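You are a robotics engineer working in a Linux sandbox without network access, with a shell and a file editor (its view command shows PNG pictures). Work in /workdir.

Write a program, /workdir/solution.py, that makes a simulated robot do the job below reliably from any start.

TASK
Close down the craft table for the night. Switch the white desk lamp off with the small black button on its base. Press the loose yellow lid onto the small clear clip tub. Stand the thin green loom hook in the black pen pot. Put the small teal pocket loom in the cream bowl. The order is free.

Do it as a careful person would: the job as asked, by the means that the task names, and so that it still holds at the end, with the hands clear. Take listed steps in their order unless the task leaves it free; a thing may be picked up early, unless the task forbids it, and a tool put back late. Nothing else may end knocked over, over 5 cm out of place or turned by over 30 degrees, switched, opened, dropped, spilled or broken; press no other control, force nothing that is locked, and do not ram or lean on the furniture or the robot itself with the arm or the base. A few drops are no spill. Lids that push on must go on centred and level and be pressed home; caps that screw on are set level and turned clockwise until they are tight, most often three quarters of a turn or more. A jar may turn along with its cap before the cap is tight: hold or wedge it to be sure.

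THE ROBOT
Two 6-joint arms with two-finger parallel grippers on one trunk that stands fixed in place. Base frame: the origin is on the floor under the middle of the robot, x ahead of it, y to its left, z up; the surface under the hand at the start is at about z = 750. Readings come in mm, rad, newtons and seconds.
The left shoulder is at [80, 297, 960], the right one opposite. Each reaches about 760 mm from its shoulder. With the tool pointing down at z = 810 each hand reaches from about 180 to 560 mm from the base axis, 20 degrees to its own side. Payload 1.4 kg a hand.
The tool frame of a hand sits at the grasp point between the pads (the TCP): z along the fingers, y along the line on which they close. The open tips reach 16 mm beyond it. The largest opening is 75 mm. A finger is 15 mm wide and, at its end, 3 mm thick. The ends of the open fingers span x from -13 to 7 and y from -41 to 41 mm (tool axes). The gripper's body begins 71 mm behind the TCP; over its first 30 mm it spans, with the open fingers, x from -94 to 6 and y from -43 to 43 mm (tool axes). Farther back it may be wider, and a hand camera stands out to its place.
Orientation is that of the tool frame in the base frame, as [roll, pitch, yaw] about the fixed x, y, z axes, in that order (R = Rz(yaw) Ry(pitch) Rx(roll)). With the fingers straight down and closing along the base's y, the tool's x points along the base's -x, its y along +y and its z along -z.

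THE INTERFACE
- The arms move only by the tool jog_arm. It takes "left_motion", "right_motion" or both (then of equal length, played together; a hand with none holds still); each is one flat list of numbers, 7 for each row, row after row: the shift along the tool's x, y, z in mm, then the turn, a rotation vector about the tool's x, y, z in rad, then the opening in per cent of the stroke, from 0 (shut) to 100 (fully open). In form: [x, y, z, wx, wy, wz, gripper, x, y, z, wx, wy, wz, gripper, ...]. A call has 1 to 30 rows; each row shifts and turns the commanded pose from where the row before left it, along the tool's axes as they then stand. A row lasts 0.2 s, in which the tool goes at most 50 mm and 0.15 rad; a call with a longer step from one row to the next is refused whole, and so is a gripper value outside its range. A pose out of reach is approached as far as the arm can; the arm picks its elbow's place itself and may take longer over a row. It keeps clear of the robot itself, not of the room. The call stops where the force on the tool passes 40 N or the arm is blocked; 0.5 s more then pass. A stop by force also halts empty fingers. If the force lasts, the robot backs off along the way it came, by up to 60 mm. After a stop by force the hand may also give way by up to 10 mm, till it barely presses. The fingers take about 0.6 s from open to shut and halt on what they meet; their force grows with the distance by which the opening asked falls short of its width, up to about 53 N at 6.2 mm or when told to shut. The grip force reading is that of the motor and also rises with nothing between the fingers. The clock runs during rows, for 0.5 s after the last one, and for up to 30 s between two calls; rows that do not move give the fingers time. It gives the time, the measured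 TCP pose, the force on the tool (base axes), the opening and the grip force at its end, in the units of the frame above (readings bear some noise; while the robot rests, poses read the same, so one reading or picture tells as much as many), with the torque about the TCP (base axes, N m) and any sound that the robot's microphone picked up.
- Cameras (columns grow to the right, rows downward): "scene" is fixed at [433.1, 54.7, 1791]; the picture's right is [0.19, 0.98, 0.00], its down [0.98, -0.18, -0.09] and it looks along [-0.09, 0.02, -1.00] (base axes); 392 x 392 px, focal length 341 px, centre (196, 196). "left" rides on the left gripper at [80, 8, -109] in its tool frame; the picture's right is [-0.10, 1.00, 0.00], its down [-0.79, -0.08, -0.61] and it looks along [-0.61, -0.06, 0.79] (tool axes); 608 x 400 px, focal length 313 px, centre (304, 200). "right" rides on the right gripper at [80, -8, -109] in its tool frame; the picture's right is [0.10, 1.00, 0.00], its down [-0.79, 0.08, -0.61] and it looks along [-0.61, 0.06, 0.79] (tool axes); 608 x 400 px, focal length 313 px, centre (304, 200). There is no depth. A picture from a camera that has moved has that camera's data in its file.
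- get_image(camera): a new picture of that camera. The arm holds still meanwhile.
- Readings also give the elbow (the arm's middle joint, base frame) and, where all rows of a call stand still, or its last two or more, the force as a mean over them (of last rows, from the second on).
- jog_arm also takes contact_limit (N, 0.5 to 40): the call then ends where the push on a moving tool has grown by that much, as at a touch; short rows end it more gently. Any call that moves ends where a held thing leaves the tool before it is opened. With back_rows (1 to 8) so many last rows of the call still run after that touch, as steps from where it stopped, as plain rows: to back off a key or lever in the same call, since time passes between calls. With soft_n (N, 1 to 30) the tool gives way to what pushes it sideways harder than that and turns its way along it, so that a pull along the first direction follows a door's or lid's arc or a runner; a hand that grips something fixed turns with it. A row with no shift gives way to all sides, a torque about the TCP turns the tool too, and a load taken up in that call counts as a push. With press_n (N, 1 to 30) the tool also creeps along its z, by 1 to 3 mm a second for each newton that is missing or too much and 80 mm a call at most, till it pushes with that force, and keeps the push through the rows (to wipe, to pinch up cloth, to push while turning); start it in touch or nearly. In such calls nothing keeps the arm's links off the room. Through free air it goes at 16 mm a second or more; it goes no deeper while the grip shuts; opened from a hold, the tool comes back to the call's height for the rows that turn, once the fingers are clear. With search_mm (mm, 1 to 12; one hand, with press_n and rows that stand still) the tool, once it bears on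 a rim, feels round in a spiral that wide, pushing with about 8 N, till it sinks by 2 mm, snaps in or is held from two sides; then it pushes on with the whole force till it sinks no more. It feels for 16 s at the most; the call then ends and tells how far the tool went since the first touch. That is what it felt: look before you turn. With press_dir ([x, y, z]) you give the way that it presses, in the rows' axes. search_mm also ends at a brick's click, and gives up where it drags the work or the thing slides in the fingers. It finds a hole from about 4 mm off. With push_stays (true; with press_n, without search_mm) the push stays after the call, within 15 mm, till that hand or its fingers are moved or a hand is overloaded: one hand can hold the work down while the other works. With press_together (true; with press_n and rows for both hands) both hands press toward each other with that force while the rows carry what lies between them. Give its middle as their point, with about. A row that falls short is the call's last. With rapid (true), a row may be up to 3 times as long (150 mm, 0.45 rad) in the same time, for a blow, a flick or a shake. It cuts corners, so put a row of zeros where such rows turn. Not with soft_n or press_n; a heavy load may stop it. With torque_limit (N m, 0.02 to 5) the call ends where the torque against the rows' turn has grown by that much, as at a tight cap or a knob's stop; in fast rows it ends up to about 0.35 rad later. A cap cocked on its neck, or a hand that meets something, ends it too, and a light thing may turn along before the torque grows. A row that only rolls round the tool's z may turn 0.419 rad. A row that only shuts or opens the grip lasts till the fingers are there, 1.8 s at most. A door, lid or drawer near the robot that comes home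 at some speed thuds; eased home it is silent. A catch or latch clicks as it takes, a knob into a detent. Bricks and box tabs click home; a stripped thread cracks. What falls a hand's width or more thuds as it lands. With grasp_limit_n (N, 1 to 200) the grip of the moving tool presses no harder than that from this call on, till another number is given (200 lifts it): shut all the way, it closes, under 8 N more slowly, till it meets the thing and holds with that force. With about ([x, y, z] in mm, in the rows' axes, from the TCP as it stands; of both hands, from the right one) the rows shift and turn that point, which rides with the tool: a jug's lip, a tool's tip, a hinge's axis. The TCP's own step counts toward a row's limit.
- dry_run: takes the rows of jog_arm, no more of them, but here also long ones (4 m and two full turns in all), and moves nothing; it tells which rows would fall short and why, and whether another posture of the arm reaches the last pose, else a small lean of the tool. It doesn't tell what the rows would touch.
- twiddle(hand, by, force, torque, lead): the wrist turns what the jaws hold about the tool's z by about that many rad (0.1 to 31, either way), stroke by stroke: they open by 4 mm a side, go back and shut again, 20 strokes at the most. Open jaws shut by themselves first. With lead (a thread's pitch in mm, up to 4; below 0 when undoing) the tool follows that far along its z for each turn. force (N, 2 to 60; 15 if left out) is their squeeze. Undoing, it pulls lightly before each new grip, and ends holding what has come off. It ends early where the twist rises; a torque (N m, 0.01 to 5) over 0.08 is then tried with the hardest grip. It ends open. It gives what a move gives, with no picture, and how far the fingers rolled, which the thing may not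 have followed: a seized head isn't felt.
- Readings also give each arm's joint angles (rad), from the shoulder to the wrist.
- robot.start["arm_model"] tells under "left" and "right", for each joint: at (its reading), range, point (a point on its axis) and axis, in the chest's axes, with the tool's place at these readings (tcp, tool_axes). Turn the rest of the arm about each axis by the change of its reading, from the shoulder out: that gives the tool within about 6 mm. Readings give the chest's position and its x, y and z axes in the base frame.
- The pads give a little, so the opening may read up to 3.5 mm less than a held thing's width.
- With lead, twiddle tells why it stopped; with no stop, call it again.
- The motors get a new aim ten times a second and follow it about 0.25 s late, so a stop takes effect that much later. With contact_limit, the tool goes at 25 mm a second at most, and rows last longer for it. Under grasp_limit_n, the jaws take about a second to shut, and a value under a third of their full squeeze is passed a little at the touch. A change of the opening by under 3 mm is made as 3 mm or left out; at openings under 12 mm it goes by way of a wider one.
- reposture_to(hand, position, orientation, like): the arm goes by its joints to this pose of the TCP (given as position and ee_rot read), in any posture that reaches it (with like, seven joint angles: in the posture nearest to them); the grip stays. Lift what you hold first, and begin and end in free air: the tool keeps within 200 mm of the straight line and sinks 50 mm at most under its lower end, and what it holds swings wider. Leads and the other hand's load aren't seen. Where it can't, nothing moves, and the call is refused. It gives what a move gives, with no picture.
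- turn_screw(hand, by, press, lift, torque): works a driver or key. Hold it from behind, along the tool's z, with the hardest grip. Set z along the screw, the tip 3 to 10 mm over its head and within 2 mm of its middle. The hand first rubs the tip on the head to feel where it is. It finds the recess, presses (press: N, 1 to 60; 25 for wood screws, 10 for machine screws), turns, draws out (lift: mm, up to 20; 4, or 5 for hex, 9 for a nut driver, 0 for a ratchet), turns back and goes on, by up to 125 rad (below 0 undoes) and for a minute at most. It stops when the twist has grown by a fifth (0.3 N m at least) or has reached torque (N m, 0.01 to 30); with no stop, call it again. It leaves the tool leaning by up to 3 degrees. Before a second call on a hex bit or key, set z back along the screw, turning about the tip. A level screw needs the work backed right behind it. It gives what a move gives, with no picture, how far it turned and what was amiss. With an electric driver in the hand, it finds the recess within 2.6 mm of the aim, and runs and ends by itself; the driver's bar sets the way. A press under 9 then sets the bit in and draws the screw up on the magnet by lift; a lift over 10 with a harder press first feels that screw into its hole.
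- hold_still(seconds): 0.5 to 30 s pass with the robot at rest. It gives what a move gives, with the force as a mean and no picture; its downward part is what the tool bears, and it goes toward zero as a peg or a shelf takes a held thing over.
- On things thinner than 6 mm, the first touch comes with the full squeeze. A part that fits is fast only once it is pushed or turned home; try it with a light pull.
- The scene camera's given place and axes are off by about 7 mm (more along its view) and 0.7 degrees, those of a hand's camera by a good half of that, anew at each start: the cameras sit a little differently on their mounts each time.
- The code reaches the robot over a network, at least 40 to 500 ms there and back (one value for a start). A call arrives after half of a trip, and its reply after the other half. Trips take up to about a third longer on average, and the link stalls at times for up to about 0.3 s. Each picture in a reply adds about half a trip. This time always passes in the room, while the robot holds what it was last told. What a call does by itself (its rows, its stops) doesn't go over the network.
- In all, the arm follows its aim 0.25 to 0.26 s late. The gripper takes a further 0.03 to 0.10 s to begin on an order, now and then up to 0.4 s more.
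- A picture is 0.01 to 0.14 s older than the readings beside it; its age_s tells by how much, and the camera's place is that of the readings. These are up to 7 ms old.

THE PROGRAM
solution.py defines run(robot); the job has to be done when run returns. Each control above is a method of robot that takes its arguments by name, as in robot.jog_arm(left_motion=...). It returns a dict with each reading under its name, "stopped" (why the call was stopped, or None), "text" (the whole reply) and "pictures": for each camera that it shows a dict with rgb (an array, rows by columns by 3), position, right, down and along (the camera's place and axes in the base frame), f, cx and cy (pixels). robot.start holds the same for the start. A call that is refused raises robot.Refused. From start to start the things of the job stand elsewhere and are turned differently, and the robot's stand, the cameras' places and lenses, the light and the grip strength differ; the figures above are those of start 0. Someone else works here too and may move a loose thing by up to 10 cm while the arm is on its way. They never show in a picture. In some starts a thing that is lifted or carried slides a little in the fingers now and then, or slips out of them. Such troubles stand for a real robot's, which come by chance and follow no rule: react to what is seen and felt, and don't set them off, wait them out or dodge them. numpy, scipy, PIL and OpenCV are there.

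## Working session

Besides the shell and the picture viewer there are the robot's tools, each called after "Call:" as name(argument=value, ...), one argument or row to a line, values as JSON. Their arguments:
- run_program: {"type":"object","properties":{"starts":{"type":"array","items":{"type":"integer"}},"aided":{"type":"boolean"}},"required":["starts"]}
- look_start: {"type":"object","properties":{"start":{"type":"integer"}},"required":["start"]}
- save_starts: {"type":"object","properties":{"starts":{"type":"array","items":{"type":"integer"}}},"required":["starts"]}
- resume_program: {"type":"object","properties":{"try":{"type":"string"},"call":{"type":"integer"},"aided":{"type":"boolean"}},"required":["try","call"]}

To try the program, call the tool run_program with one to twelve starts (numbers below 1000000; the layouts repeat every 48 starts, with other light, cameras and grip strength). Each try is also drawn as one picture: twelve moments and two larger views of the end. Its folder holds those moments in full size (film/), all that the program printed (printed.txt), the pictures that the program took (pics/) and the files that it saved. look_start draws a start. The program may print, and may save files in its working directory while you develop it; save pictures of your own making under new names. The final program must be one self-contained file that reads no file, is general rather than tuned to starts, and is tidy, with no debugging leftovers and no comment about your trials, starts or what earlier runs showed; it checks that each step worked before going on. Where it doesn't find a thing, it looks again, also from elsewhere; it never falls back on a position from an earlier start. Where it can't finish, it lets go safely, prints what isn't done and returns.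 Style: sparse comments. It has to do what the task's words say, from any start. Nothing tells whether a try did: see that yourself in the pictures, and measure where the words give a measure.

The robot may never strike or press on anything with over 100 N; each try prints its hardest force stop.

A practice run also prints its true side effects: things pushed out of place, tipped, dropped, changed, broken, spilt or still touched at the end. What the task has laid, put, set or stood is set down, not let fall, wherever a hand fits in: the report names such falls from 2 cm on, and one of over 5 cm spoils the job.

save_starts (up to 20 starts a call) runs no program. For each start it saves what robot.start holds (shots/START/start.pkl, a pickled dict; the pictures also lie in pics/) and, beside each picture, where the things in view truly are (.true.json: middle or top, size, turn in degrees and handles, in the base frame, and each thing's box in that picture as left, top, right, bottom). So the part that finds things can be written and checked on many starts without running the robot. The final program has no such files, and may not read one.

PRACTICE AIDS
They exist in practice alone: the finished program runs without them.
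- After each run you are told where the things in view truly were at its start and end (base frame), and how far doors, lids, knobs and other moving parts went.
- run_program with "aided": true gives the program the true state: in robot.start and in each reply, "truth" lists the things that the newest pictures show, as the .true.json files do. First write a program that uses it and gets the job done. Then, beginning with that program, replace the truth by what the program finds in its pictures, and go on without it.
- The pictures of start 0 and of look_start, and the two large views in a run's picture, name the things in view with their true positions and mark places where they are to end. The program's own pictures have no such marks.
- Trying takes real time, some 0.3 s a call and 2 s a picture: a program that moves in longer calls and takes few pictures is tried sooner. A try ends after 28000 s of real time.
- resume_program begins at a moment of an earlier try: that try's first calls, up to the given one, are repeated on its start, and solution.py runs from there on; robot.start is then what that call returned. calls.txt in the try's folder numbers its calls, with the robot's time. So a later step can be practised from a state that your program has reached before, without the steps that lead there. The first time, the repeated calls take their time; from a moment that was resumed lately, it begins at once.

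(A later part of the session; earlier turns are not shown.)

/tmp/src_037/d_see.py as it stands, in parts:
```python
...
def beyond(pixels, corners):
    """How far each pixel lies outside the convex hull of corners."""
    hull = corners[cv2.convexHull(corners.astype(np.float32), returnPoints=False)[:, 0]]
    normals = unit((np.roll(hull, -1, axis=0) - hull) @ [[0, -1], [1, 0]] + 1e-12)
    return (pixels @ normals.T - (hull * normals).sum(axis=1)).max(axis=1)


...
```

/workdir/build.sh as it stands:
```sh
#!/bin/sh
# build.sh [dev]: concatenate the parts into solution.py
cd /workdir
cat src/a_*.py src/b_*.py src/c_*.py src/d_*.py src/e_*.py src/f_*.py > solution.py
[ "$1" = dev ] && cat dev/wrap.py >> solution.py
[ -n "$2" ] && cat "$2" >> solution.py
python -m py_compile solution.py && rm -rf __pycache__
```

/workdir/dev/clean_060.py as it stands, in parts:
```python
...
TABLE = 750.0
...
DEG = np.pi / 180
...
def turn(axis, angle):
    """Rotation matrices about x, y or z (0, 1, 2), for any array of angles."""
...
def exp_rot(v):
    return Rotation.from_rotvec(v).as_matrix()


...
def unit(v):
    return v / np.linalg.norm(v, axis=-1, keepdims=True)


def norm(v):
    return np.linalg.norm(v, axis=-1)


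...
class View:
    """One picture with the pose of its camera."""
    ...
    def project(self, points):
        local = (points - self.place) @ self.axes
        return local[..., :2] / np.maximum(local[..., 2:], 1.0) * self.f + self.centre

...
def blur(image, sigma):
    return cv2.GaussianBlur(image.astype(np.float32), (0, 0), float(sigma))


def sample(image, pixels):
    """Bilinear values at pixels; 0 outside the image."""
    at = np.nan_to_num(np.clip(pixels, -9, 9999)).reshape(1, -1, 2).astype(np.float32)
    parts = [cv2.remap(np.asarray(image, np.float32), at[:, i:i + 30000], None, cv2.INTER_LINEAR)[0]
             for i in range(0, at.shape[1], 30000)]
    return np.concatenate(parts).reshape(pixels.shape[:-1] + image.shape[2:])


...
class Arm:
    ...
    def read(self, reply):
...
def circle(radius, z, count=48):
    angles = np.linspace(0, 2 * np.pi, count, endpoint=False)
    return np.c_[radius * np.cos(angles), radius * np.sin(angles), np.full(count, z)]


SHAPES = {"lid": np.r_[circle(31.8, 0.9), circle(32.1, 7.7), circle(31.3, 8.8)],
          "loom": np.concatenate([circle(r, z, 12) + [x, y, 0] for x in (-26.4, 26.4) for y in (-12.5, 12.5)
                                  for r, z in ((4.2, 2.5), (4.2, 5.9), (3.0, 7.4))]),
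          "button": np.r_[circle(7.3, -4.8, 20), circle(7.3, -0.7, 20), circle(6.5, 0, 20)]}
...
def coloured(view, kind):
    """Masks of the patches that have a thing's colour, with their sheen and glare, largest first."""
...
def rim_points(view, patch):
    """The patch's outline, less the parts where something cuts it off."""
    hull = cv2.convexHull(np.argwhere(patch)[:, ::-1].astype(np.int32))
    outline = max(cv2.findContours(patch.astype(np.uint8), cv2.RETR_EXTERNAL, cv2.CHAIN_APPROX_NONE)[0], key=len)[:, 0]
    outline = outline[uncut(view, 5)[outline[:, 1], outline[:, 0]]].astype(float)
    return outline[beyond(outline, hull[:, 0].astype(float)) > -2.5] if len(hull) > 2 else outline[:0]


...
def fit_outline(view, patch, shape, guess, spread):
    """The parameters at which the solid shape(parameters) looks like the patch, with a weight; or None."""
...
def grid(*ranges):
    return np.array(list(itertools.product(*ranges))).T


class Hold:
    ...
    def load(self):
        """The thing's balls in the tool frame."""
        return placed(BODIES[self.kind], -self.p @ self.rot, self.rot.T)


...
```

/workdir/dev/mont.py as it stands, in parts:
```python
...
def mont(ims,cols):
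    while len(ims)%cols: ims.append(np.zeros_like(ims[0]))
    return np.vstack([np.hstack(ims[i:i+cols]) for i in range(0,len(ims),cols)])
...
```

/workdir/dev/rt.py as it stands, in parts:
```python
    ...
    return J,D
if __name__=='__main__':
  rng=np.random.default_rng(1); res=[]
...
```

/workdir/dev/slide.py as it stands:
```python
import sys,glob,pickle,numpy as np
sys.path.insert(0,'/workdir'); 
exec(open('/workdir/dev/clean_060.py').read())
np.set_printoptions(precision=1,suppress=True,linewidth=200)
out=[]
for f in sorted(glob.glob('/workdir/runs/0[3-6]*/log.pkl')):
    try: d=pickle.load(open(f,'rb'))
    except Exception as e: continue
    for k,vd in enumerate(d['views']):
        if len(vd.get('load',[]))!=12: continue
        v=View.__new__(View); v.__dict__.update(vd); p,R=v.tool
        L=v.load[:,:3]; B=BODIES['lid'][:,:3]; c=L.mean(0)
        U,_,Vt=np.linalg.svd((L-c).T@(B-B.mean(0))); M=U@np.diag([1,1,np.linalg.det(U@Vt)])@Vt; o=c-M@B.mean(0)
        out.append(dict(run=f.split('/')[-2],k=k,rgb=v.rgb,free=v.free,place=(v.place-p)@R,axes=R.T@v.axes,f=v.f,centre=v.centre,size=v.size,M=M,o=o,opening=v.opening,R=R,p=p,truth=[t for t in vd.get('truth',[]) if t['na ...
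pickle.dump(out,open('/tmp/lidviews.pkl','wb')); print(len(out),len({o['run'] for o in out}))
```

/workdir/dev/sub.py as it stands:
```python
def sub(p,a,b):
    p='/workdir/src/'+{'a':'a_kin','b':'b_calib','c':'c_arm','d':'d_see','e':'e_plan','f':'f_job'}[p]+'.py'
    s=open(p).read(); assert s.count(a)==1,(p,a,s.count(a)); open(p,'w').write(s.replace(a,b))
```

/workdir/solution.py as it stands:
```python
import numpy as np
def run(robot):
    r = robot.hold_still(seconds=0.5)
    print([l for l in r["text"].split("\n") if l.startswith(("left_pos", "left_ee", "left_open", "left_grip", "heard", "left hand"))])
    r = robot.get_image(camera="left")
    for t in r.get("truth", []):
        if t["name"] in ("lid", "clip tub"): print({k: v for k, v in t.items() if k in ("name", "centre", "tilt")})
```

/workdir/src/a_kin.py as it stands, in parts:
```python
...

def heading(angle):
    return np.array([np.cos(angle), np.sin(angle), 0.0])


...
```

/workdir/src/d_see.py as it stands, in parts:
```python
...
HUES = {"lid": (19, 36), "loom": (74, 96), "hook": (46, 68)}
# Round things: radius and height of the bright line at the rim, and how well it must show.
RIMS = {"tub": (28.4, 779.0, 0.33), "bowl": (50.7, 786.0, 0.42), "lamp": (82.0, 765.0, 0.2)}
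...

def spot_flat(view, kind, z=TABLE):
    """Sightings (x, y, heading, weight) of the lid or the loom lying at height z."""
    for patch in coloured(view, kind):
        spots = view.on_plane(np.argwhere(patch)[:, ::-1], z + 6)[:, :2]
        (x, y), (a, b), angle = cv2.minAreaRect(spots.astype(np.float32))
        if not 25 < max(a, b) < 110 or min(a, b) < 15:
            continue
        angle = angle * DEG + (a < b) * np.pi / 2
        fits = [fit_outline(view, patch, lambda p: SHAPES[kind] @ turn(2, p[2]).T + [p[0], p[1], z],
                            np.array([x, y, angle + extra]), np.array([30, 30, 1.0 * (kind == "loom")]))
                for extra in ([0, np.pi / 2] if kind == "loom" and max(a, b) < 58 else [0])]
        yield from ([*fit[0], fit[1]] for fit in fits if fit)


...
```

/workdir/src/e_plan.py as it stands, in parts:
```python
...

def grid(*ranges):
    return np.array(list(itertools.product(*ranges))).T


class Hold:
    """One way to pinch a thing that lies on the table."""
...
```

View /workdir/dev/m.png

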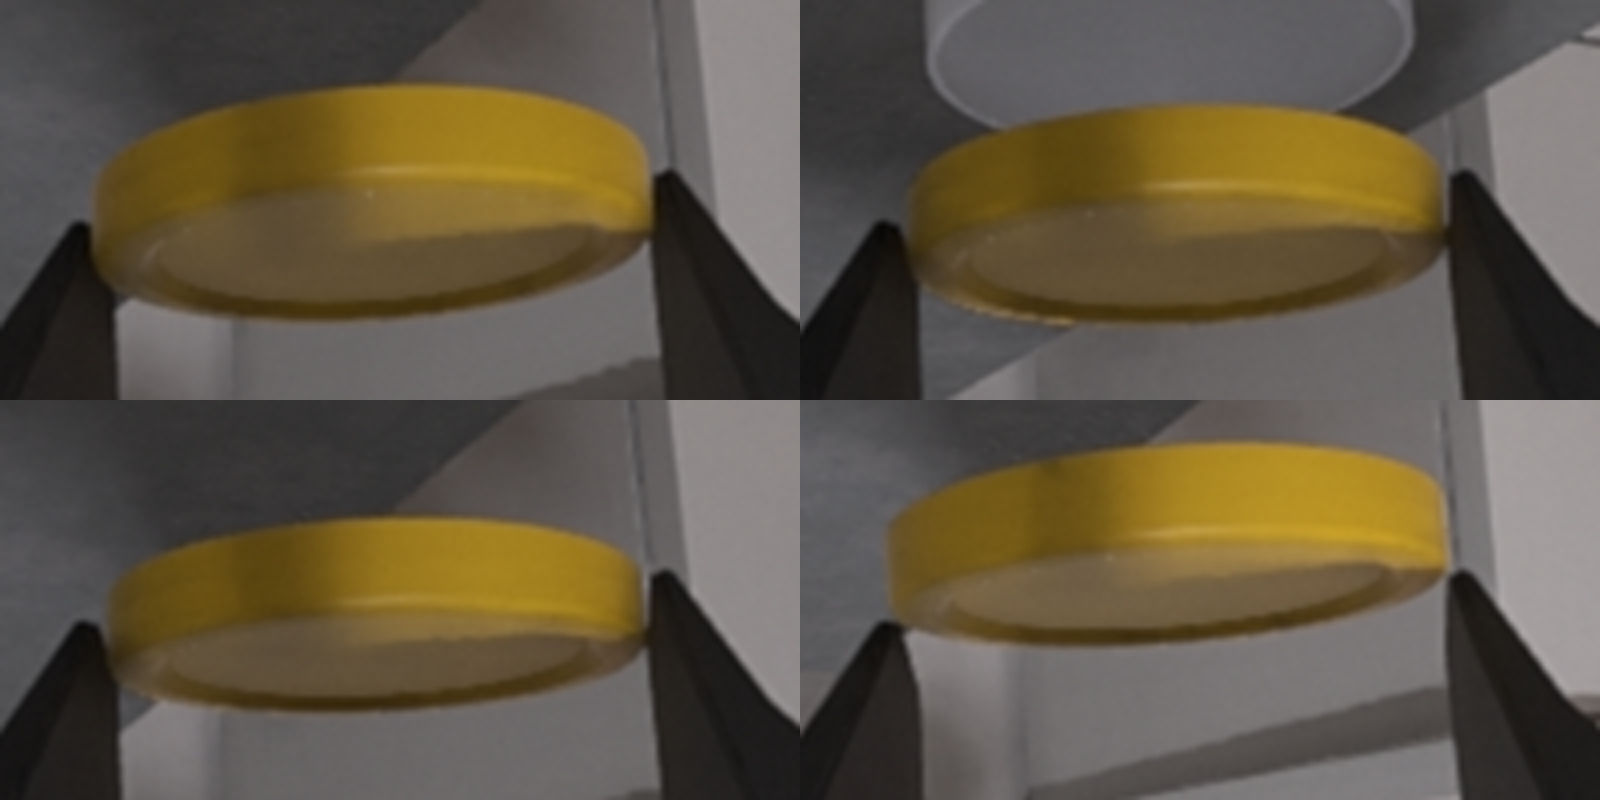

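```bash
cd /workdir; cp dev/clean_060.py solution.py; python - <<'EOF'
import cv2,numpy as np,glob,json
fs=['runs/060_start47/pics/%d_left.png'%n for n in (125,128,157,159,177,204,267)]+[sorted(glob.glob('runs/%s_start47/pics/*left.png'%r))[-1] for r in ('064','065','062','063')]
for f in fs:
    im=cv2.imread(f); h=cv2.cvtColor(im,cv2.COLOR_BGR2HSV); m=((h[...,0]>=17)&(h[...,0]<=36)&(h[...,1]>110)).astype(np.uint8)
    n,l,st,_=cv2.connectedComponentsWithStats(m); i=1+st[1:,4].argmax(); print(f,st[i],json.load(open(f[:-3]+'json')).get('f'))
EOF
```

```text
runs/060_start47/pics/125_left.png [ 231  130  145   60 6725] 312.6
runs/060_start47/pics/128_left.png [ 233  136  141   55 6090] 312.6
runs/060_start47/pics/157_left.png [ 233  138  141   50 4374] 312.6
runs/060_start47/pics/159_left.png [ 234  139  137   38 3181] 312.6
runs/060_start47/pics/177_left.png [ 238  139  132   36 3145] 312.6
runs/060_start47/pics/204_left.png [ 238  139  133   36 3121] 312.6
runs/060_start47/pics/267_left.png [ 233  120  139   51 4768] 312.6
runs/064_start47/pics/130_left.png [ 231  130  145   60 6675] 312.6
runs/065_start47/pics/132_left.png [ 230  131  146   59 6799] 312.6
runs/062_start47/pics/150_left.png [ 232  137  144   53 5431] 312.6
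runs/063_start47/pics/158_left.png [ 233  139  141   49 4677] 312.6
```

```bash
cd /workdir; export OPENBLAS_NUM_THREADS=1; cat > dev/slide3.py <<'EOF'
import sys,pickle,collections,numpy as np
exec(open('/workdir/dev/clean_060.py').read())
np.set_printoptions(precision=1,suppress=True,linewidth=200)
D=pickle.load(open('/tmp/lidviews.pkl','rb'))
def trim(v,patch):
    chroma=blur(np.ptp(v.rgb,axis=2),0.5)
    inner=cv2.erode(patch.astype(np.uint8),np.ones((7,7),np.uint8))>0
    return patch&(inner|(chroma>0.5*cv2.dilate(chroma,np.ones((5,5),np.uint8))))
res={}
for mode in 'mask','nomask','trim':
  rows=[]
  for d in D:
    v=View.__new__(View); v.__dict__.update(d); M,o=d['M'],d['o']
    if mode!='mask': v.free=np.ones_like(v.free)
    shape=lambda x:(SHAPES['lid']@exp_rot(x[3:]).T+x[:3])@M.T+o
    closing=np.abs(M[1]); tilt=np.degrees(np.arccos(-M[2,2]))*np.sign(M[2,0]); r=[np.nan]*4
    for patch in coloured(v,'lid'):
        if mode=='trim': patch=trim(v,patch)
        fit=fit_outline(v,patch,shape,np.zeros(6),np.r_[8-7*closing,0.01+0.15*closing])
        if fit: r=[*fit[0][:3],np.degrees(fit[0][4])]
        break
    rows.append([tilt,*r])
  rows=res[mode]=np.array(rows); print(mode,'fails',np.isnan(rows[:,1]).sum())
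  for lo,hi in (-40,15),(15,24),(24,32),(32,39),(39,60):
    s=rows[(rows[:,0]>lo)&(rows[:,0]<=hi)][:,1:]; print('  ',lo,hi,len(s),'med',np.nanmedian(s,0),'p10',np.nanpercentile(s,10,axis=0),'p90',np.nanpercentile(s,90,axis=0))
for d,a,b in zip(D,res['nomask'],res['trim']):
    if a[0]>32 or not np.abs(b[1:4]).max()<2: print(d['run'],d['k'],a,b[1:])
EOF
python dev/slide3.py
```

```text
mask fails 5
   -40 15 18 med [-0.5  0.  -1.1 -3. ] p10 [-1.  -0.2 -5.1 -6.5] p90 [0.2 0.3 0.7 0.6]
   15 24 56 med [-0.3  0.2 -0.  -0.1] p10 [-1.  -0.2 -0.6 -0.7] p90 [0.4 0.5 0.5 0.4]
   24 32 49 med [-0.3 -0.1 -0.1 -0.2] p10 [-1.7 -0.6 -1.  -1.3] p90 [1.  0.5 0.6 0.3]
   32 39 19 med [ 0.7 -0.1 -0.4  0. ] p10 [-0.5 -0.5 -1.7 -0.6] p90 [ 2.7  0.3 -0.1  0.4]
   39 60 12 med [ 2.8  0.3 -1.8 -0.1] p10 [ 0.5  0.2 -3.2 -0.4] p90 [ 3.5  0.5 -0.   0.5]
nomask fails 15
   -40 15 18 med [-1.1 -0.   0.5  0.3] p10 [-1.8 -0.3 -0.3 -4.7] p90 [-0.6  0.2  2.1  6.3]
   15 24 56 med [-0.7  0.1  0.5  0.2] p10 [-2.  -0.4 -0.3 -0.2] p90 [-0.1  0.4  1.2  0.6]
   24 32 49 med [-0.8 -0.2  0.4  0.2] p10 [-2.7 -0.7 -0.4 -0.5] p90 [0.3 0.3 1.4 0.7]
   32 39 19 med [-0.4 -0.2 -0.   0.2] p10 [-1.7 -0.5 -1.  -0.2] p90 [0.9 0.3 0.5 0.6]
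   39 60 12 med [ 0.   0.4 -1.3  0.3] p10 [-1.1  0.3 -2.4 -0.2] p90 [1.4 0.8 0.4 0.7]
trim fails 16
   -40 15 18 med [-0.2 -0.1 -1.4 -0.9] p10 [-0.6 -0.5 -1.8 -7.1] p90 [ 0.4  0.4 -0.4 -0.5]
   15 24 56 med [ 0.3 -0.  -0.5 -0.2] p10 [-0.6 -0.4 -1.3 -0.6] p90 [ 1.1  0.4 -0.   0.3]
   24 32 49 med [ 0.4 -0.2 -0.5  0.1] p10 [-1.1 -0.7 -1.2 -0.7] p90 [1.3 0.2 0.2 0.6]
   32 39 19 med [ 0.4 -0.2 -0.3  0.1] p10 [-0.4 -0.5 -1.2 -0.2] p90 [1.6 0.1 0.1 0.6]
   39 60 12 med [ 1.   0.3 -1.4  0.3] p10 [-0.3  0.1 -2.5  0. ] p90 [2.2 0.6 0.1 0.7]
030_start67 21 [36.  -0.9 -0.5 -0.1  0.5] [-0.2 -0.6 -0.4  0.4]
030_start67 22 [36.  -0.6 -0.3 -0.1  0.6] [-0.1 -0.3 -0.3  0.6]
030_start75 20 [28. nan nan nan nan] [nan nan nan nan]
030_start75 21 [28.  -5.9 -0.8  3.4  0.4] [nan nan nan nan]
030_start75 22 [28. nan nan nan nan] [nan nan nan nan]
030_start75 23 [28. nan nan nan nan] [nan nan nan nan]
030_start75 24 [28. nan nan nan nan] [nan nan nan nan]
030_start75 25 [28. nan nan nan nan] [nan nan nan nan]
030_start78 28 [26.3  0.9 -0.5 -6.3 -2.6] [ 1.6 -0.6 -6.9 -2.4]
030_start78 32 [36.   0.3 -0.2  0.1  0. ] [ 1.4 -0.3 -0.3  0. ]
030_start78 33 [36.   0.1 -0.3  0.2  0.5] [ 1.6 -0.4 -0.5  0.2]
031_start115 21 [36.   4.  -1.4 -1.8 -0.8] [ 4.2 -1.4 -1.9 -0.8]
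031_start115 22 [36. nan nan nan nan] [nan nan nan nan]
031_start123 20 [28. nan nan nan nan] [-7.8 -1.6  3.6  1.2]
031_start55 21 [47.  -0.8  0.5 -1.3  0.3] [-0.1  0.4 -1.4  0.4]
031_start55 22 [47.  -0.8  0.3 -1.3  0.4] [-0.1  0.3 -1.4  0.5]
031_start67 21 [36.  -1.4 -0.2 -0.5  0.5] [-0.5 -0.2 -0.9  0.4]
031_start67 22 [36.  -1.2 -0.  -0.5  0.6] [-0.5 -0.  -0.8  0.5]
031_start81 23 [47. nan nan nan nan] [nan nan nan nan]
031_start81 24 [47. nan nan nan nan] [nan nan nan nan]
035_start103 21 [47.   1.   0.4 -1.2 -0.2] [ 1.9  0.4 -1.4  0.1]
035_start103 22 [47.   1.3  0.2 -1.4 -0.1] [ 2.1  0.1 -1.5  0. ]
035_start129 23 [47. nan nan nan nan] [nan nan nan nan]
035_start129 24 [47. nan nan nan nan] [nan nan nan nan]
035_start355 21 [36.   0.8 -0.4  0.2 -0.3] [ 1.6 -0.3  0.  -0.2]
035_start355 22 [36.   0.8 -0.3  0.3 -0.2] [ 1.3 -0.2  0.1 -0.2]
035_start83 23 [36.  -0.7  0.7  0.5 -0. ] [ 0.5  0.5  0.1 -0.1]
035_start83 24 [36.  -1.   0.5  1.1  0. ] [ 0.4  0.3  0.5 -0.3]
036_start57 24 [-16.   -2.   -0.1   3.    8.5] [-0.8 -0.  -2.6  2.3]
036_start57 25 [-16.  nan  nan  nan  nan] [nan nan nan nan]
036_start57 26 [-16.   -1.9  -0.2   2.3   9.2] [nan nan nan nan]
036_start57 27 [-16.  nan  nan  nan  nan] [nan nan nan nan]
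036_start57 28 [-16.  nan  nan  nan  nan] [nan nan nan nan]
036_start57 29 [-16.  nan  nan  nan  nan] [nan nan nan nan]
036_start57 33 [20.   1.9 -0.2 -0.  -0.8] [ 3.  -0.1 -0.8 -0.8]
037_start104 21 [36.   1.   0.1 -1.   0.5] [ 1.4  0.  -1.1  0.7]
037_start104 22 [36.   0.4  0.1 -0.6  0.8] [ 0.9  0.  -0.8  0.8]
037_start106 23 [36.  -2.3 -0.3  0.4  0.2] [-0.4 -0.2 -0.3  0.1]
037_start106 24 [36.  -2.6 -0.4  0.6  0.5] [-0.4 -0.4 -0.3  0. ]
055_start112 21 [20.   0.4  0.1 -6.1  0.4] [ 1.4 -0.  -6.9  0.1]
056_start120 22 [20.  -2.8 -0.5  4.   0.3] [-3.4 -0.9  4.6  0.9]
056_start121 24 [34.  -0.3 -0.5  0.1  0.2] [ 0.8 -0.5 -0.3  0.1]
056_start131 23 [36.  -0.3  0.2 -1.1  0.2] [ 0.3 -0.  -1.2  0.3]
056_start131 24 [36.  -0.5  0.2 -0.9  0.2] [ 0.4  0.  -1.2  0. ]
061_start47 23 [42.   1.7  0.4 -4.9  0.9] [ 2.4  0.2 -5.   1. ]
061_start47 24 [42.7 -1.7  0.4  0.9  0.6] [-0.7  0.1  0.6  0.5]
061_start95 23 [42.   0.1  1.2  0.1 -0.1] [ 1.1  1.  -0.1  0.1]
061_start95 24 [42.  -0.1  0.6  0.1  0.3] [ 1.   0.4 -0.2  0.2]
```

```bash
cd /workdir; export OPENBLAS_NUM_THREADS=1; cat > dev/slide4.py <<'EOF'
import sys,pickle,numpy as np
sys.path.insert(0,'/workdir/dev');from mont import mont
exec(open('/workdir/dev/clean_060.py').read())
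D=pickle.load(open('/tmp/lidviews.pkl','rb')); ims=[]
want=[('030_start75',21),('031_start115',22),('031_start123',20),('031_start81',23),('035_start129',23),('036_start57',25),('056_start120',22),('030_start78',28),('036_start57',33)]
for d in D:
    if (d['run'],d['k']) not in want: continue
    v=View.__new__(View); v.__dict__.update(d); M,o=d['M'],d['o']; v.free=np.ones_like(v.free)
    px=v.project(SHAPES['lid']@M.T+o); c=px.mean(0).astype(int); x0,y0=c[0]-100,max(c[1]-70,0)
    im=cv2.resize(v.rgb[y0:y0+140,x0:x0+200,::-1].copy(),None,fx=2.5,fy=2.5,interpolation=cv2.INTER_CUBIC)
    im=np.clip(im*1.4,0,255).astype(np.uint8)
    patch=next(coloured(v,'lid'))
    for p in rim_points(v,patch): cv2.circle(im,tuple(((p-[x0,y0]+.5)*2.5).astype(int)),1,(255,0,0),-1)
    cv2.polylines(im,[cv2.convexHull(((px-[x0,y0]+.5)*2.5).astype(np.int32))],True,(0,0,255),1)
    cv2.putText(im,d['run'],(3,16),0,.6,(0,255,0),2); ims.append(im)
cv2.imwrite('/workdir/dev/m.png',mont(ims,3))
EOF
python dev/slide4.py
```

```text
(no output)
```

View /workdir/dev/m.png

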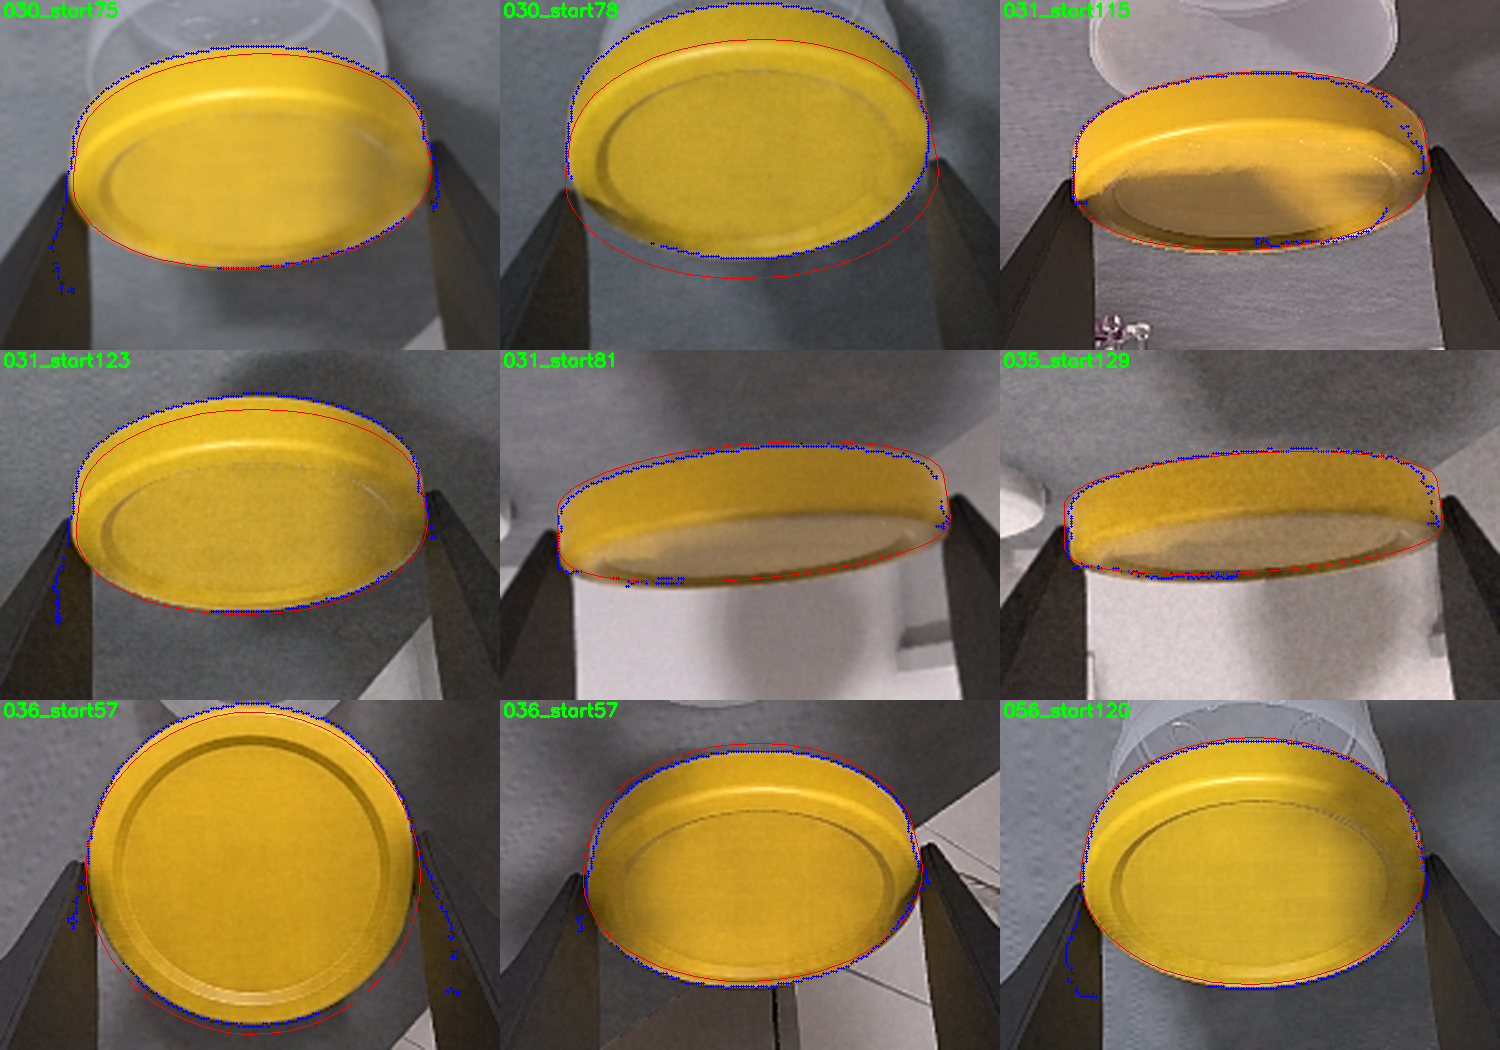

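```bash
cd /workdir; export OPENBLAS_NUM_THREADS=1; cat > dev/slide5.py <<'EOF'
import sys,pickle,time,numpy as np
exec(open('/workdir/dev/clean_060.py').read())
np.set_printoptions(precision=1,suppress=True,linewidth=200)
D=pickle.load(open('/tmp/lidviews.pkl','rb'))
base=[d for d in D if d['run']=='061_start47'][0]
for n in 125,128,157,159,177,180,204,206,267:
    D.append(dict(base,run='x47',k=n,rgb=cv2.imread('/workdir/runs/060_start47/pics/%d_left.png'%n)[...,::-1].copy()))

def lid_slide(view, p, rot):
    """Shift and twist, in its own axes, at which a lid near this pose fits the yellow edge best; and how well."""
    yellow = blur(view.rgb @ [0.5, 0.5, -1], 0.6)
    best = np.zeros(4)
    for step in np.array([[2, 1, 2, 4 * DEG]]) * [[1], [0.5], [0.25], [0.125]]:
        corners = SHAPES["lid"][cv2.convexHull(view.project(p + (SHAPES["lid"] @ turn(1, best[3]).T + best[:3]) @ rot.T).astype(np.float32), returnPoints=False)[:, 0]]
        ahead = np.roll(corners, -1, axis=0)
        points = np.concatenate([corners + t * (ahead - corners) for t in (0.17, 0.5, 0.83)])
        along = np.tile(view.project(p + ahead @ rot.T) - view.project(p + corners @ rot.T), (3, 1))
        outward, weight = unit(along @ [[0, -1], [1, 0]]), norm(along) / norm(along).sum()
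        wide = 4 if step[0] == 2 else 2
        x = best + step * grid(range(-wide, wide + 1), range(-1, 2), range(-wide, wide + 1), range(-2, 3)).T
        pixels = view.project(p + (points @ np.swapaxes(turn(1, x[:, 3]), 1, 2) + x[:, None, :3]) @ rot.T)
        reach = max(1.5 * step[0], REACH)
        inside, outside = (sample(yellow, pixels + side * reach * outward) for side in (-1, 1))
        edge = (inside - outside) / (np.abs(inside) + np.abs(outside) + SOFT)
        score = np.clip(edge, 0, 1) @ weight - PRIOR * norm(x / [8, 2, 8, 0.2]) ** 2
        best = x[score.argmax()]
    return best, score.max()
if __name__=='__main__':
  for REACH,SOFT,PRIOR in eval(sys.argv[1]):
    rows=[]; t=time.time()
    for d in D:
        v=View.__new__(View); v.__dict__.update(d); M,o=d['M'],d['o']
        x,s=lid_slide(v,o,M); rows.append([np.degrees(np.arccos(-M[2,2]))*np.sign(M[2,0]),*x[:3],np.degrees(x[3]),10*s])
    rows=np.array(rows); print(REACH,SOFT,PRIOR,'%.2fs'%((time.time()-t)/len(D)))
    for lo,hi in (-40,15),(15,24),(24,32),(32,39),(39,60):
        s=rows[:-9][(rows[:-9,0]>lo)&(rows[:-9,0]<=hi)][:,1:]; print('  ',lo,hi,len(s),'med',np.median(s,0),'p10',np.percentile(s,10,axis=0),'p90',np.percentile(s,90,axis=0))
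  for d,b in zip(D,rows):
    if b[0]>39 or np.abs(b[1:4]).max()>2.4 or abs(b[4])>3: print(d['run'],d['k'],b)
EOF
python dev/slide5.py "[(1.5,60,0.01),(1.5,150,0.005)]"
```

```text
1.5 60 0.01 0.07s
   -40 15 18 med [-0.9  0.   0.  -3.2  4.6] p10 [-1.5 -0.3 -4.8 -7.   4. ] p90 [-0.5  0.2  0.7 -1.   4.9]
   15 24 56 med [-1.   0.   0.8 -1.   4.4] p10 [-1.8 -0.4  0.2 -1.   4. ] p90 [-0.2  0.5  1.2 -0.5  4.7]
   24 32 49 med [-1.5 -0.1  0.8 -0.5  4.4] p10 [-2.5 -0.4  0.2 -1.5  4.2] p90 [-0.8  0.2  1.3  0.   4.8]
   32 39 19 med [-1.8 -0.1  0.8 -1.   3.9] p10 [-2.5 -0.3  0.2 -1.   3.7] p90 [-0.5  0.1  1.8 -0.5  4.3]
   39 60 12 med [-1.   0.2  0.5 -0.5  3.6] p10 [-4.   0.  -1.  -2.4  3.3] p90 [1.  0.6 1.7 0.  4.5]
1.5 150 0.005 0.07s
   -40 15 18 med [-0.8  0.  -0.2 -3.8  2.7] p10 [-1.2 -0.3 -5.5 -6.7  2.3] p90 [-0.2  0.2  0.6 -1.   3. ]
   15 24 56 med [-0.8  0.   0.5 -1.   2.6] p10 [-1.2 -0.4 -0.1 -1.   2.3] p90 [ 0.   0.4  1.  -0.5  2.8]
   24 32 49 med [-1.2 -0.2  0.5 -0.5  2.6] p10 [-2.2 -0.5 -0.  -1.5  2.4] p90 [-0.2  0.2  1.2  0.   2.9]
   32 39 19 med [-1.  -0.1  0.8 -0.5  2.3] p10 [-2.1 -0.4 -0.  -1.1  2.1] p90 [-0.5  0.1  1.3 -0.5  2.5]
   39 60 12 med [-1.   0.2  0.5 -0.5  2.1] p10 [-3.   0.1 -1.  -2.3  1.8] p90 [1.  0.6 1.7 0.  2.6]
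030_start75 24 [28.  -1.2 -0.2  0.  -3.   2.6]
030_start78 28 [26.3 -0.2 -0.5 -5.5 -2.5  2.7]
031_start123 20 [28.  -2.8 -0.2  0.  -1.   2.7]
031_start123 21 [28.  -2.5  0.2  0.2 -0.5  2.6]
031_start55 21 [47.  -2.8  0.1 -0.5  0.   2.2]
031_start55 22 [47.  -2.5  0.  -0.5 -0.5  2.3]
031_start81 23 [47.  -2.5  0.1  1.5 -0.5  1.8]
031_start81 24 [47.  -3.5  0.4  1.8 -0.5  1.7]
035_start103 21 [47.   0.5  0.2 -1.  -0.5  2.6]
035_start103 22 [47.   0.5  0.1 -1.  -0.5  2.6]
035_start129 23 [47.   1.5  0.2  0.5 -2.5  2. ]
035_start129 24 [47.   1.   0.2  0.5 -2.5  1.9]
036_start57 24 [-16.   -0.5  -0.2  -3.8  -5.    2.8]
036_start57 25 [-16.   -1.2  -0.1  -2.5  -2.    3. ]
036_start57 26 [-16.   -0.2   0.   -6.   -6.    2.8]
036_start57 27 [-16.   -0.5   0.   -5.5  -5.    3.1]
036_start57 28 [-16.   -0.2   0.1  -5.5  -5.    2.7]
036_start57 29 [-16.   -0.2   0.   -5.5  -5.    3.1]
037_start105 25 [ 0.  -0.5 -0.1 -0.2 -8.   2.6]
037_start105 26 [ 0.  -0.5  0.   0.  -7.   2.7]
037_start105 27 [ 0.  -0.5  0.  -0.2 -6.5  2.9]
037_start105 28 [ 0.  -0.8  0.   0.2 -5.   2.8]
037_start106 23 [36.  -2.8  0.   1.  -0.5  2.3]
037_start106 24 [36.  -2.5 -0.1  1.  -0.5  2.4]
055_start112 21 [20.   0.2  0.  -5.8 -0.5  2.5]
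056_start121 23 [28.  -2.   0.1  1.5  5.   2.4]
061_start47 23 [42.   0.8  0.4 -4.   0.   2. ]
061_start47 24 [42.7 -3.   0.4  1.8  0.   2.2]
061_start95 23 [42.  -1.5  1.1  1.  -0.5  2. ]
061_start95 24 [42.  -0.5  0.6  0.5 -0.5  2.2]
x47 125 [42.   1.2  0.4 -0.2 -0.5  1.9]
x47 128 [42.   6.5  0.1 -0.5 -0.5  1.8]
x47 157 [42.   1.5 -0.6  0.5  3.5  1.6]
x47 159 [42.   5.2 -0.1 -0.5  3.   1.5]
x47 177 [42.   5.8 -0.1 -0.5  2.5  1.5]
x47 180 [42.   5.5 -0.1 -0.5  2.5  1.4]
x47 204 [42.   6.5  0.1 -0.8  2.5  1.5]
x47 206 [42.   5.5 -0.1 -0.5  2.5  1.5]
x47 267 [42.   0.   0.4 -7.5  6.   2.1]
```

```bash
cd /workdir; export OPENBLAS_NUM_THREADS=1; sed -e "s/!=12/!=8/; s/BODIES\['lid'\]/BODIES['loom']/; s/lidviews/loomviews/" dev/slide.py > /tmp/s.py; python /tmp/s.py; cat > /tmp/e.py <<'EOF'
exec(open('dev/sub.py').read())
sub('d', '''def spot_flat(view, kind, z=TABLE):''', '''def find_slide(view, kind, p, rot, closing):
    """Shift and twist, in its own axes, that lay the outline of a pinched thing best on the edge of its colour."""
    def seen(points, x):
        return view.project(p + (points @ exp_rot(-x[..., 3:] * closing) + x[..., None, :3]) @ rot.T)

    colour, best, free = blur(view.rgb @ TINTS[kind], 0.6), np.zeros(4), np.r_[1 - np.abs(closing), 0.03]
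    for step, count in (1.3, 7), (0.6, 2), (0.3, 2):
        spans = [np.arange(-count, count + 1) if scale else np.arange(-1, 2) * (step < 1) for scale in free.round(3)]
        x = best + step * np.where(free > 0.01, free, 0.5) * np.unique(grid(*spans).T, axis=0)
        hull = cv2.convexHull(seen(SHAPES[kind], best).astype(np.float32), returnPoints=False)[:, 0]
        corners, ahead = SHAPES[kind][hull], SHAPES[kind][np.roll(hull, -1)]
        edges = seen(ahead, best) - seen(corners, best)
        way = np.r_[0, np.cumsum(norm(edges))]
        marks = np.interp(np.linspace(0, way[-1], 100, endpoint=False), way, np.arange(len(way)))
        i = marks.astype(int)
        pixels = seen(corners[i] + (marks - i)[:, None] * (ahead - corners)[i], x)
        across = max(1.8 * step, 1.5) * unit(edges[i] @ [[0, -1], [1, 0]])
        inside, outside = sample(colour, pixels - across), sample(colour, pixels + across)
        contrast = np.maximum(inside - outside, 0) / (np.abs(inside) + np.abs(outside) + 120)
        best = x[(contrast.mean(axis=1) - 0.004 * norm(x / [8, 8, 8, 0.2]) ** 2).argmax()]
    return best[:3], best[3] * closing


def spot_flat(view, kind, z=TABLE):''')
sub('d', '''# Round things:''', '''TINTS = {"lid": [0.5, 0.5, -1], "loom": [-1, 0.5, 0.5]}
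# Round things:''')
sub('e', '''def grid(*ranges):
    return np.array(list(itertools.product(*ranges))).T


''', '')
sub('a', '''def heading(angle):''', '''def grid(*ranges):
    return np.array(list(itertools.product(*ranges))).T


def heading(angle):''')
EOF
python /tmp/e.py; ./build.sh; cat > dev/slide6.py <<'EOF'
import sys,pickle,time,numpy as np
exec(open('/workdir/solution.py').read())
np.set_printoptions(precision=1,suppress=True,linewidth=200)
kind=sys.argv[1]; D=pickle.load(open('/tmp/%sviews.pkl'%kind,'rb'))
if kind=='lid':
    base=[d for d in D if d['run']=='061_start47'][0]
    for n in 125,128,157,159,177,180,204,206,267:
        D.append(dict(base,run='x47',k=n,rgb=cv2.imread('/workdir/runs/060_start47/pics/%d_left.png'%n)[...,::-1].copy()))
rows=[]; t=time.time()
for d in D:
    v=View.__new__(View); v.__dict__.update(d); M,o=d['M'],d['o']; closing=M[1].round()
    s,w=find_slide(v,kind,o,M,closing)
    ex=v.project((SHAPES[kind]@exp_rot(w).T+s)@M.T+o); ap=[np.percentile(np.abs(beyond(rim_points(v,pa),ex)),60) if len(rim_points(v,pa))>20 else 99 for pa in coloured(v,kind)]
    rows.append([np.degrees(np.arccos(-M[2,2]))*np.sign(M[2,0]+M[2,1]),*s,np.degrees(w@closing),min(ap,default=99)])
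rows=np.array(rows); print('%.2fs'%((time.time()-t)/len(D))); own=np.array([d['run']!='x47' for d in D])
for lo,hi in (-60,15),(15,24),(24,32),(32,39),(39,60):
    s=rows[own&(rows[:,0]>lo)&(rows[:,0]<=hi)][:,1:]
    if len(s): print('  ',lo,hi,len(s),'med',np.median(s,0),'p10',np.percentile(s,10,axis=0),'p90',np.percentile(s,90,axis=0))
lim=eval(sys.argv[2])
print('; '.join('%s %d %s'%(d['run'].replace('start',''),d['k'],b) for d,b in zip(D,rows) if norm(b[1:4])>lim[0] or abs(b[4])>lim[1] or b[5]>lim[2]))
EOF
python dev/slide6.py lid "2.8,3,2.5"; python dev/slide6.py loom "4,6,4"
```

```text
59 59
0.11s
   -60 15 18 med [-0.9  0.  -0.1 -2.7  0.8] p10 [-1.3 -0.2 -5.5 -6.9  0.5] p90 [-0.3  0.2  0.7 -0.9  0.9]
   15 24 56 med [-0.9  0.   0.5 -0.7  0.8] p10 [-1.4 -0.4 -0.1 -1.2  0.6] p90 [ 0.1  0.4  1.  -0.5  1.1]
   24 32 49 med [-1.4 -0.1  0.6 -0.5  0.7] p10 [-2.5 -0.4  0.2 -1.2  0.5] p90 [0.  0.1 1.3 0.  1.1]
   32 39 19 med [-1.1 -0.1  0.7 -0.5  1.2] p10 [-1.7 -0.3 -0.1 -1.   0.8] p90 [-0.4  0.2  1.3 -0.5  1.6]
   39 60 12 med [-0.4  0.2  0.4 -0.5  1.1] p10 [-2.1  0.  -1.  -2.1  0.8] p90 [ 0.8  0.4  1.  -0.5  1.3]
030_75 20 [28.  -2.7 -0.3  0.7 -1.   0.5]; 030_78 28 [26.3  0.  -0.4 -5.8 -2.8  0.8]; 031_123 20 [28.  -3.2 -0.1  0.3 -1.   0.5]; 035_79 21 [28.  -2.6 -0.4  1.6  0.   1. ]; 036_49 25 [28.  -2.6  0.1  1.6  0.   0.7]; 036_57 25 [-16.   -1.3  -0.1  -2.6  -2.2   0.5]; 036_57 26 [-16.   -0.3   0.   -5.9  -6.7   0.7]; 036_57 27 [-16.   -0.7   0.   -4.8  -3.1   0.4]; 036_57 28 [-16.    0.    0.1  -6.2  -6.7   0.5]; 036_57 29 [-16.   -0.3   0.   -5.3  -5.7   0.4]; 037_105 25 [ 0.  -0.3 -0.1 -0.7 -8.9  0.8]; 037_105 26 [ 0.  -0.6  0.  -0.1 -7.4  0.9]; 037_105 27 [ 0.  -0.6  0.  -0.1 -6.7  1. ]; 037_105 28 [ 0.  -0.6  0.  -0.1 -5.7  0.8]; 055_112 21 [20.   0.   0.  -5.5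 -0.5  0.8]; 055_114 24 [-16.   -0.7   0.4  -0.2  -3.1   0.7]; 056_121 23 [28.  -1.6  0.   1.3  5.   0.7]; 061_47 23 [42.   0.3  0.4 -3.9  0.   1.3]; x47 128 [42.   8.7  0.  -1.3 -1.   1.1]; x47 157 [42.   7.8  0.  -1.3  2.2  1.1]; x47 159 [42.   7.8  0.  -1.3  2.2  0.6]; x47 177 [42.   8.1  0.  -1.3  2.2  0.5]; x47 180 [42.   7.8  0.  -1.3  2.2  0.6]; x47 204 [42.   8.1  0.1 -1.3  2.2  0.6]; x47 206 [42.   7.8  0.  -1.3  2.2  0.6]; x47 267 [42.   0.   0.4 -7.5  6.2  0.5]<string>:913: RuntimeWarning: invalid value encountered in cast
Traceback (most recent call last):
  File "/workdir/dev/slide6.py", line 12, in <module>
    s,w=find_slide(v,kind,o,M,closing)
        ~~~~~~~~~~^^^^^^^^^^^^^^^^^^^^
  File "<string>", line 914, in find_slide
IndexError: index -9223372036854775808 is out of bounds for axis 0 with size 1
```

```bash
cd /workdir; export OPENBLAS_NUM_THREADS=1; python - <<'EOF'
import pickle,numpy as np
np.set_printoptions(precision=2,suppress=True,linewidth=200)
D=pickle.load(open('/tmp/loomviews.pkl','rb'))
import collections
print(collections.Counter(tuple(d['M'][1].round().astype(int)) for d in D))
print([ (d['run'],d['o']) for d in D[:3]])
EOF
sed -i 's/^    s,w=find_slide(v,kind,o,M,closing)/    try: s,w=find_slide(v,kind,o,M,closing)\n    except IndexError: print("ERR",d["run"],d["k"],o,closing,v.project(o)); s=w=np.zeros(3)/' dev/slide6.py;  python dev/slide6.py loom "4,6,4" 2>&1 | cut -c1-2500
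```

```text
Counter({(np.int64(0), np.int64(1), np.int64(0)): 59})
[('030_start50', array([ 8.32,  0.  , 15.28])), ('030_start51', array([ 1.26, -0.  , 16.39])), ('030_start60', array([ 5.05, -0.  , 16.27]))]
<string>:913: RuntimeWarning: invalid value encountered in cast
ERR 036_start49 35 [ 6.8  0.  15.9] [-0.  1. -0.] [nan nan]
0.11s
   -60 15 25 med [-0.4  0.   0.  -0.5  0.8] p10 [-1.5 -0.4 -3.  -3.6  0.6] p90 [0.  0.3 0.7 0.5 1.1]
   15 24 7 med [ 0.6  0.1  0.3 -0.5  nan] p10 [-0.2 -0.1 -0.3 -0.7  nan] p90 [0.8 0.4 0.5 0.  nan]
   24 32 16 med [-0.7 -0.1  0.4 -0.5  0.7] p10 [-1.9 -0.4 -1.2 -1.2  0.4] p90 [0.4 0.3 1.1 2.3 0.8]
   32 39 3 med [-1.4 -0.1  0.  -1.7  0.7] p10 [-4.7 -0.3  0.  -2.1  0.6] p90 [-0.3 -0.   0.6 -0.8  0.8]
   39 60 8 med [-0.8 -0.3  0.1 -1.7  0.9] p10 [-1.9 -0.3 -1.4 -1.9  0.6] p90 [0.7 0.  1.3 2.7 2.1]
030_75 34 [28.  -3.3 -0.1 -2.3  7.9  0.7]; 035_103 31 [36.  -5.5  0.   0.  -2.2  0.8]; 035_64 31 [ 0.  -5.6 -0.1 -0.5  0.2  1.1]; 037_127 53 [42.  -2.7 -0.3 -4.8 11.7  0.6]; 055_111 29 [10.  -1.  -0.3 -5.5 12.9  1.7]; 056_122 27 [ 0.  -3.  -0.4 -3.9 12.5  1.1]
```

```bash
cd /workdir; export OPENBLAS_NUM_THREADS=1; cat > /tmp/e.py <<'EOF'
s=open('src/d_see.py').read(); a=s.index('def find_slide'); b=s.index('def spot_flat')
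s=s[:a]+'''def find_slide(view, kind, p, rot, closing):
    """Shift and twist, in its own axes, that lay the outline of a pinched thing best on the edge of its colour."""
    def seen(points, x):
        return view.project(p + (points @ exp_rot(-x[..., 3:] * closing) + x[..., None, :3] @ ways) @ rot.T)

    colour, best = blur(view.rgb @ TINTS[kind], 0.6), np.zeros(4)
    ways = np.array([np.cross(closing, UP), UP, closing])
    for step, count, play in (1.3, 7, [0]), (0.6, 2, [-0.5, 0, 0.5]), (0.3, 2, [-0.5, 0, 0.5]):
        hull = cv2.convexHull(seen(SHAPES[kind], best).astype(np.float32), returnPoints=False)[:, 0]
        corners = SHAPES[kind][np.r_[hull, hull[0]]]
        sides = np.diff(seen(corners, best), axis=0)
        way = np.r_[0, np.cumsum(norm(sides))]
        marks = np.linspace(0, way[-1], 100, endpoint=False)
        points = np.stack([np.interp(marks, way, column) for column in corners.T], axis=1)
        outward = unit(sides[np.searchsorted(way, marks, "right") - 1] @ [[0, -1], [1, 0]])
        span, reach = np.arange(-count, count + 1), max(1.8 * step, 1.5)
        x = best + step * grid(span, span, play, 0.03 * span).T
        inside, outside = sample(colour, seen(points, x) + np.multiply.outer([[0.4 - reach], [0.4 + reach]], outward))
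        contrast = np.maximum(inside - outside, 0) / (np.abs(inside) + np.abs(outside) + 120)
        best = x[(contrast.mean(axis=1) - 0.004 * norm(x / [8, 8, 8, 0.2]) ** 2).argmax()]
    return best[:3] @ ways, best[3] * closing


'''+s[b:]
open('src/d_see.py','w').write(s)
EOF
python /tmp/e.py; ./build.sh; python dev/slide6.py lid "2.4,3,2.5" | cut -c1-2500
cat > dev/slide7.py <<'EOF'
import sys,pickle,numpy as np
sys.path.insert(0,'/workdir/dev');from mont import mont
exec(open('/workdir/solution.py').read())
ims=[]; want=[('lid','037_start105',25),('lid','036_start57',26),('lid','055_start114',24),('loom','056_start122',27),('loom','035_start64',31),('loom','037_start127',53)]
for kind,run,k in want:
    d=[d for d in pickle.load(open('/tmp/%sviews.pkl'%kind,'rb')) if (d['run'],d['k'])==(run,k)][0]
    v=View.__new__(View); v.__dict__.update(d); M,o=d['M'],d['o']; s,w=find_slide(v,kind,o,M,M[1].round())
    px=v.project(SHAPES[kind]@M.T+o); c=px.mean(0).astype(int); x0,y0=c[0]-100,max(c[1]-85,0)
    im=cv2.resize(v.rgb[y0:y0+170,x0:x0+200,::-1].copy(),None,fx=2.2,fy=2.2,interpolation=cv2.INTER_CUBIC)
    for q,col in (px,(0,0,255)),(v.project((SHAPES[kind]@exp_rot(w).T+s)@M.T+o),(255,0,0)):
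        cv2.polylines(im,[cv2.convexHull(((q-[x0,y0]+.5)*2.2).astype(np.int32))],True,col,1)
    cv2.putText(im,run,(3,16),0,.6,(0,255,0),2); ims.append(im)
cv2.imwrite('/workdir/dev/m.png',mont(ims,3))
EOF
python dev/slide7.py
```

```text
0.07s
   -60 15 18 med [-0.7  0.  -0.8 -1.7  0.5] p10 [-1.  -0.3 -6.6 -6.7  0.4] p90 [ 0.   0.1  0.4 -0.5  0.6]
   15 24 56 med [-0.2  0.  -0.1 -0.5  0.6] p10 [-0.7 -0.4 -0.6 -1.2  0.5] p90 [ 0.8  0.4  0.6 -0.3  0.7]
   24 32 49 med [-0.7 -0.1  0.3 -0.5  0.6] p10 [-2.  -0.4 -0.4 -1.   0.4] p90 [0.6 0.1 0.9 0.  0.8]
   32 39 19 med [-0.4 -0.1  0.  -0.5  0.8] p10 [-1.4 -0.4 -0.1 -0.6  0.6] p90 [0.4 0.2 1.  0.  1.3]
   39 60 12 med [ 1.   0.1  0.  -0.5  0.8] p10 [-0.6  0.  -1.  -2.2  0.6] p90 [ 2.1  0.4  1.  -0.1  0.9]
030_75 20 [28.  -2.4 -0.3  0.4 -0.5  0.6]; 030_78 28 [26.3  0.7 -0.4 -6.2 -2.8  0.4]; 036_57 24 [-16.   -0.6  -0.1  -3.7  -2.4   0.4]; 036_57 25 [-16.   -1.   -0.1  -3.2  -1.    0.6]; 036_57 26 [-16.    0.    0.   -6.8  -6.    0.4]; 036_57 27 [-16.    0.   -0.1  -6.8  -6.7   0.6]; 036_57 28 [-16.    0.    0.   -6.5  -5.    0.4]; 036_57 29 [-16.    0.    0.   -6.5  -5.5   0.6]; 037_105 25 [ 0.   0.  -0.1 -1.  -8.4  0.5]; 037_105 26 [ 0.  -0.3  0.  -0.4 -6.7  0.6]; 037_105 27 [ 0.  -0.3  0.  -0.7 -6.2  0.7]; 037_105 28 [ 0.  -0.3  0.  -0.4 -5.2  0.5]; 055_112 21 [20.   0.4  0.  -5.9  0.   0.4]; 056_121 23 [28.  -2.2  0.1  1.6  5.5  0.7]; 061_47 23 [42.   2.1  0.3 -4.6  0.   0.9]; x47 125 [42.   3.9  0.3 -1.  -1.   1.2]; x47 128 [42.   8.7  0.  -1.3 -0.5  0.8]; x47 157 [42.   8.4  0.  -1.6  2.8  1.2]; x47 159 [42.   8.4  0.  -1.6  2.8  0.3]; x47 177 [42.   9.1  0.  -1.6  2.2  0.4]; x47 180 [42.   8.4  0.  -1.6  2.8  0.3]; x47 204 [42.   9.1  0.  -1.6  2.2  0.4]; x47 206 [42.   9.  -0.1 -1.6  2.2  0.3]; x47 267 [42.   0.6  0.3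 -7.8  6.2  0.5]
```

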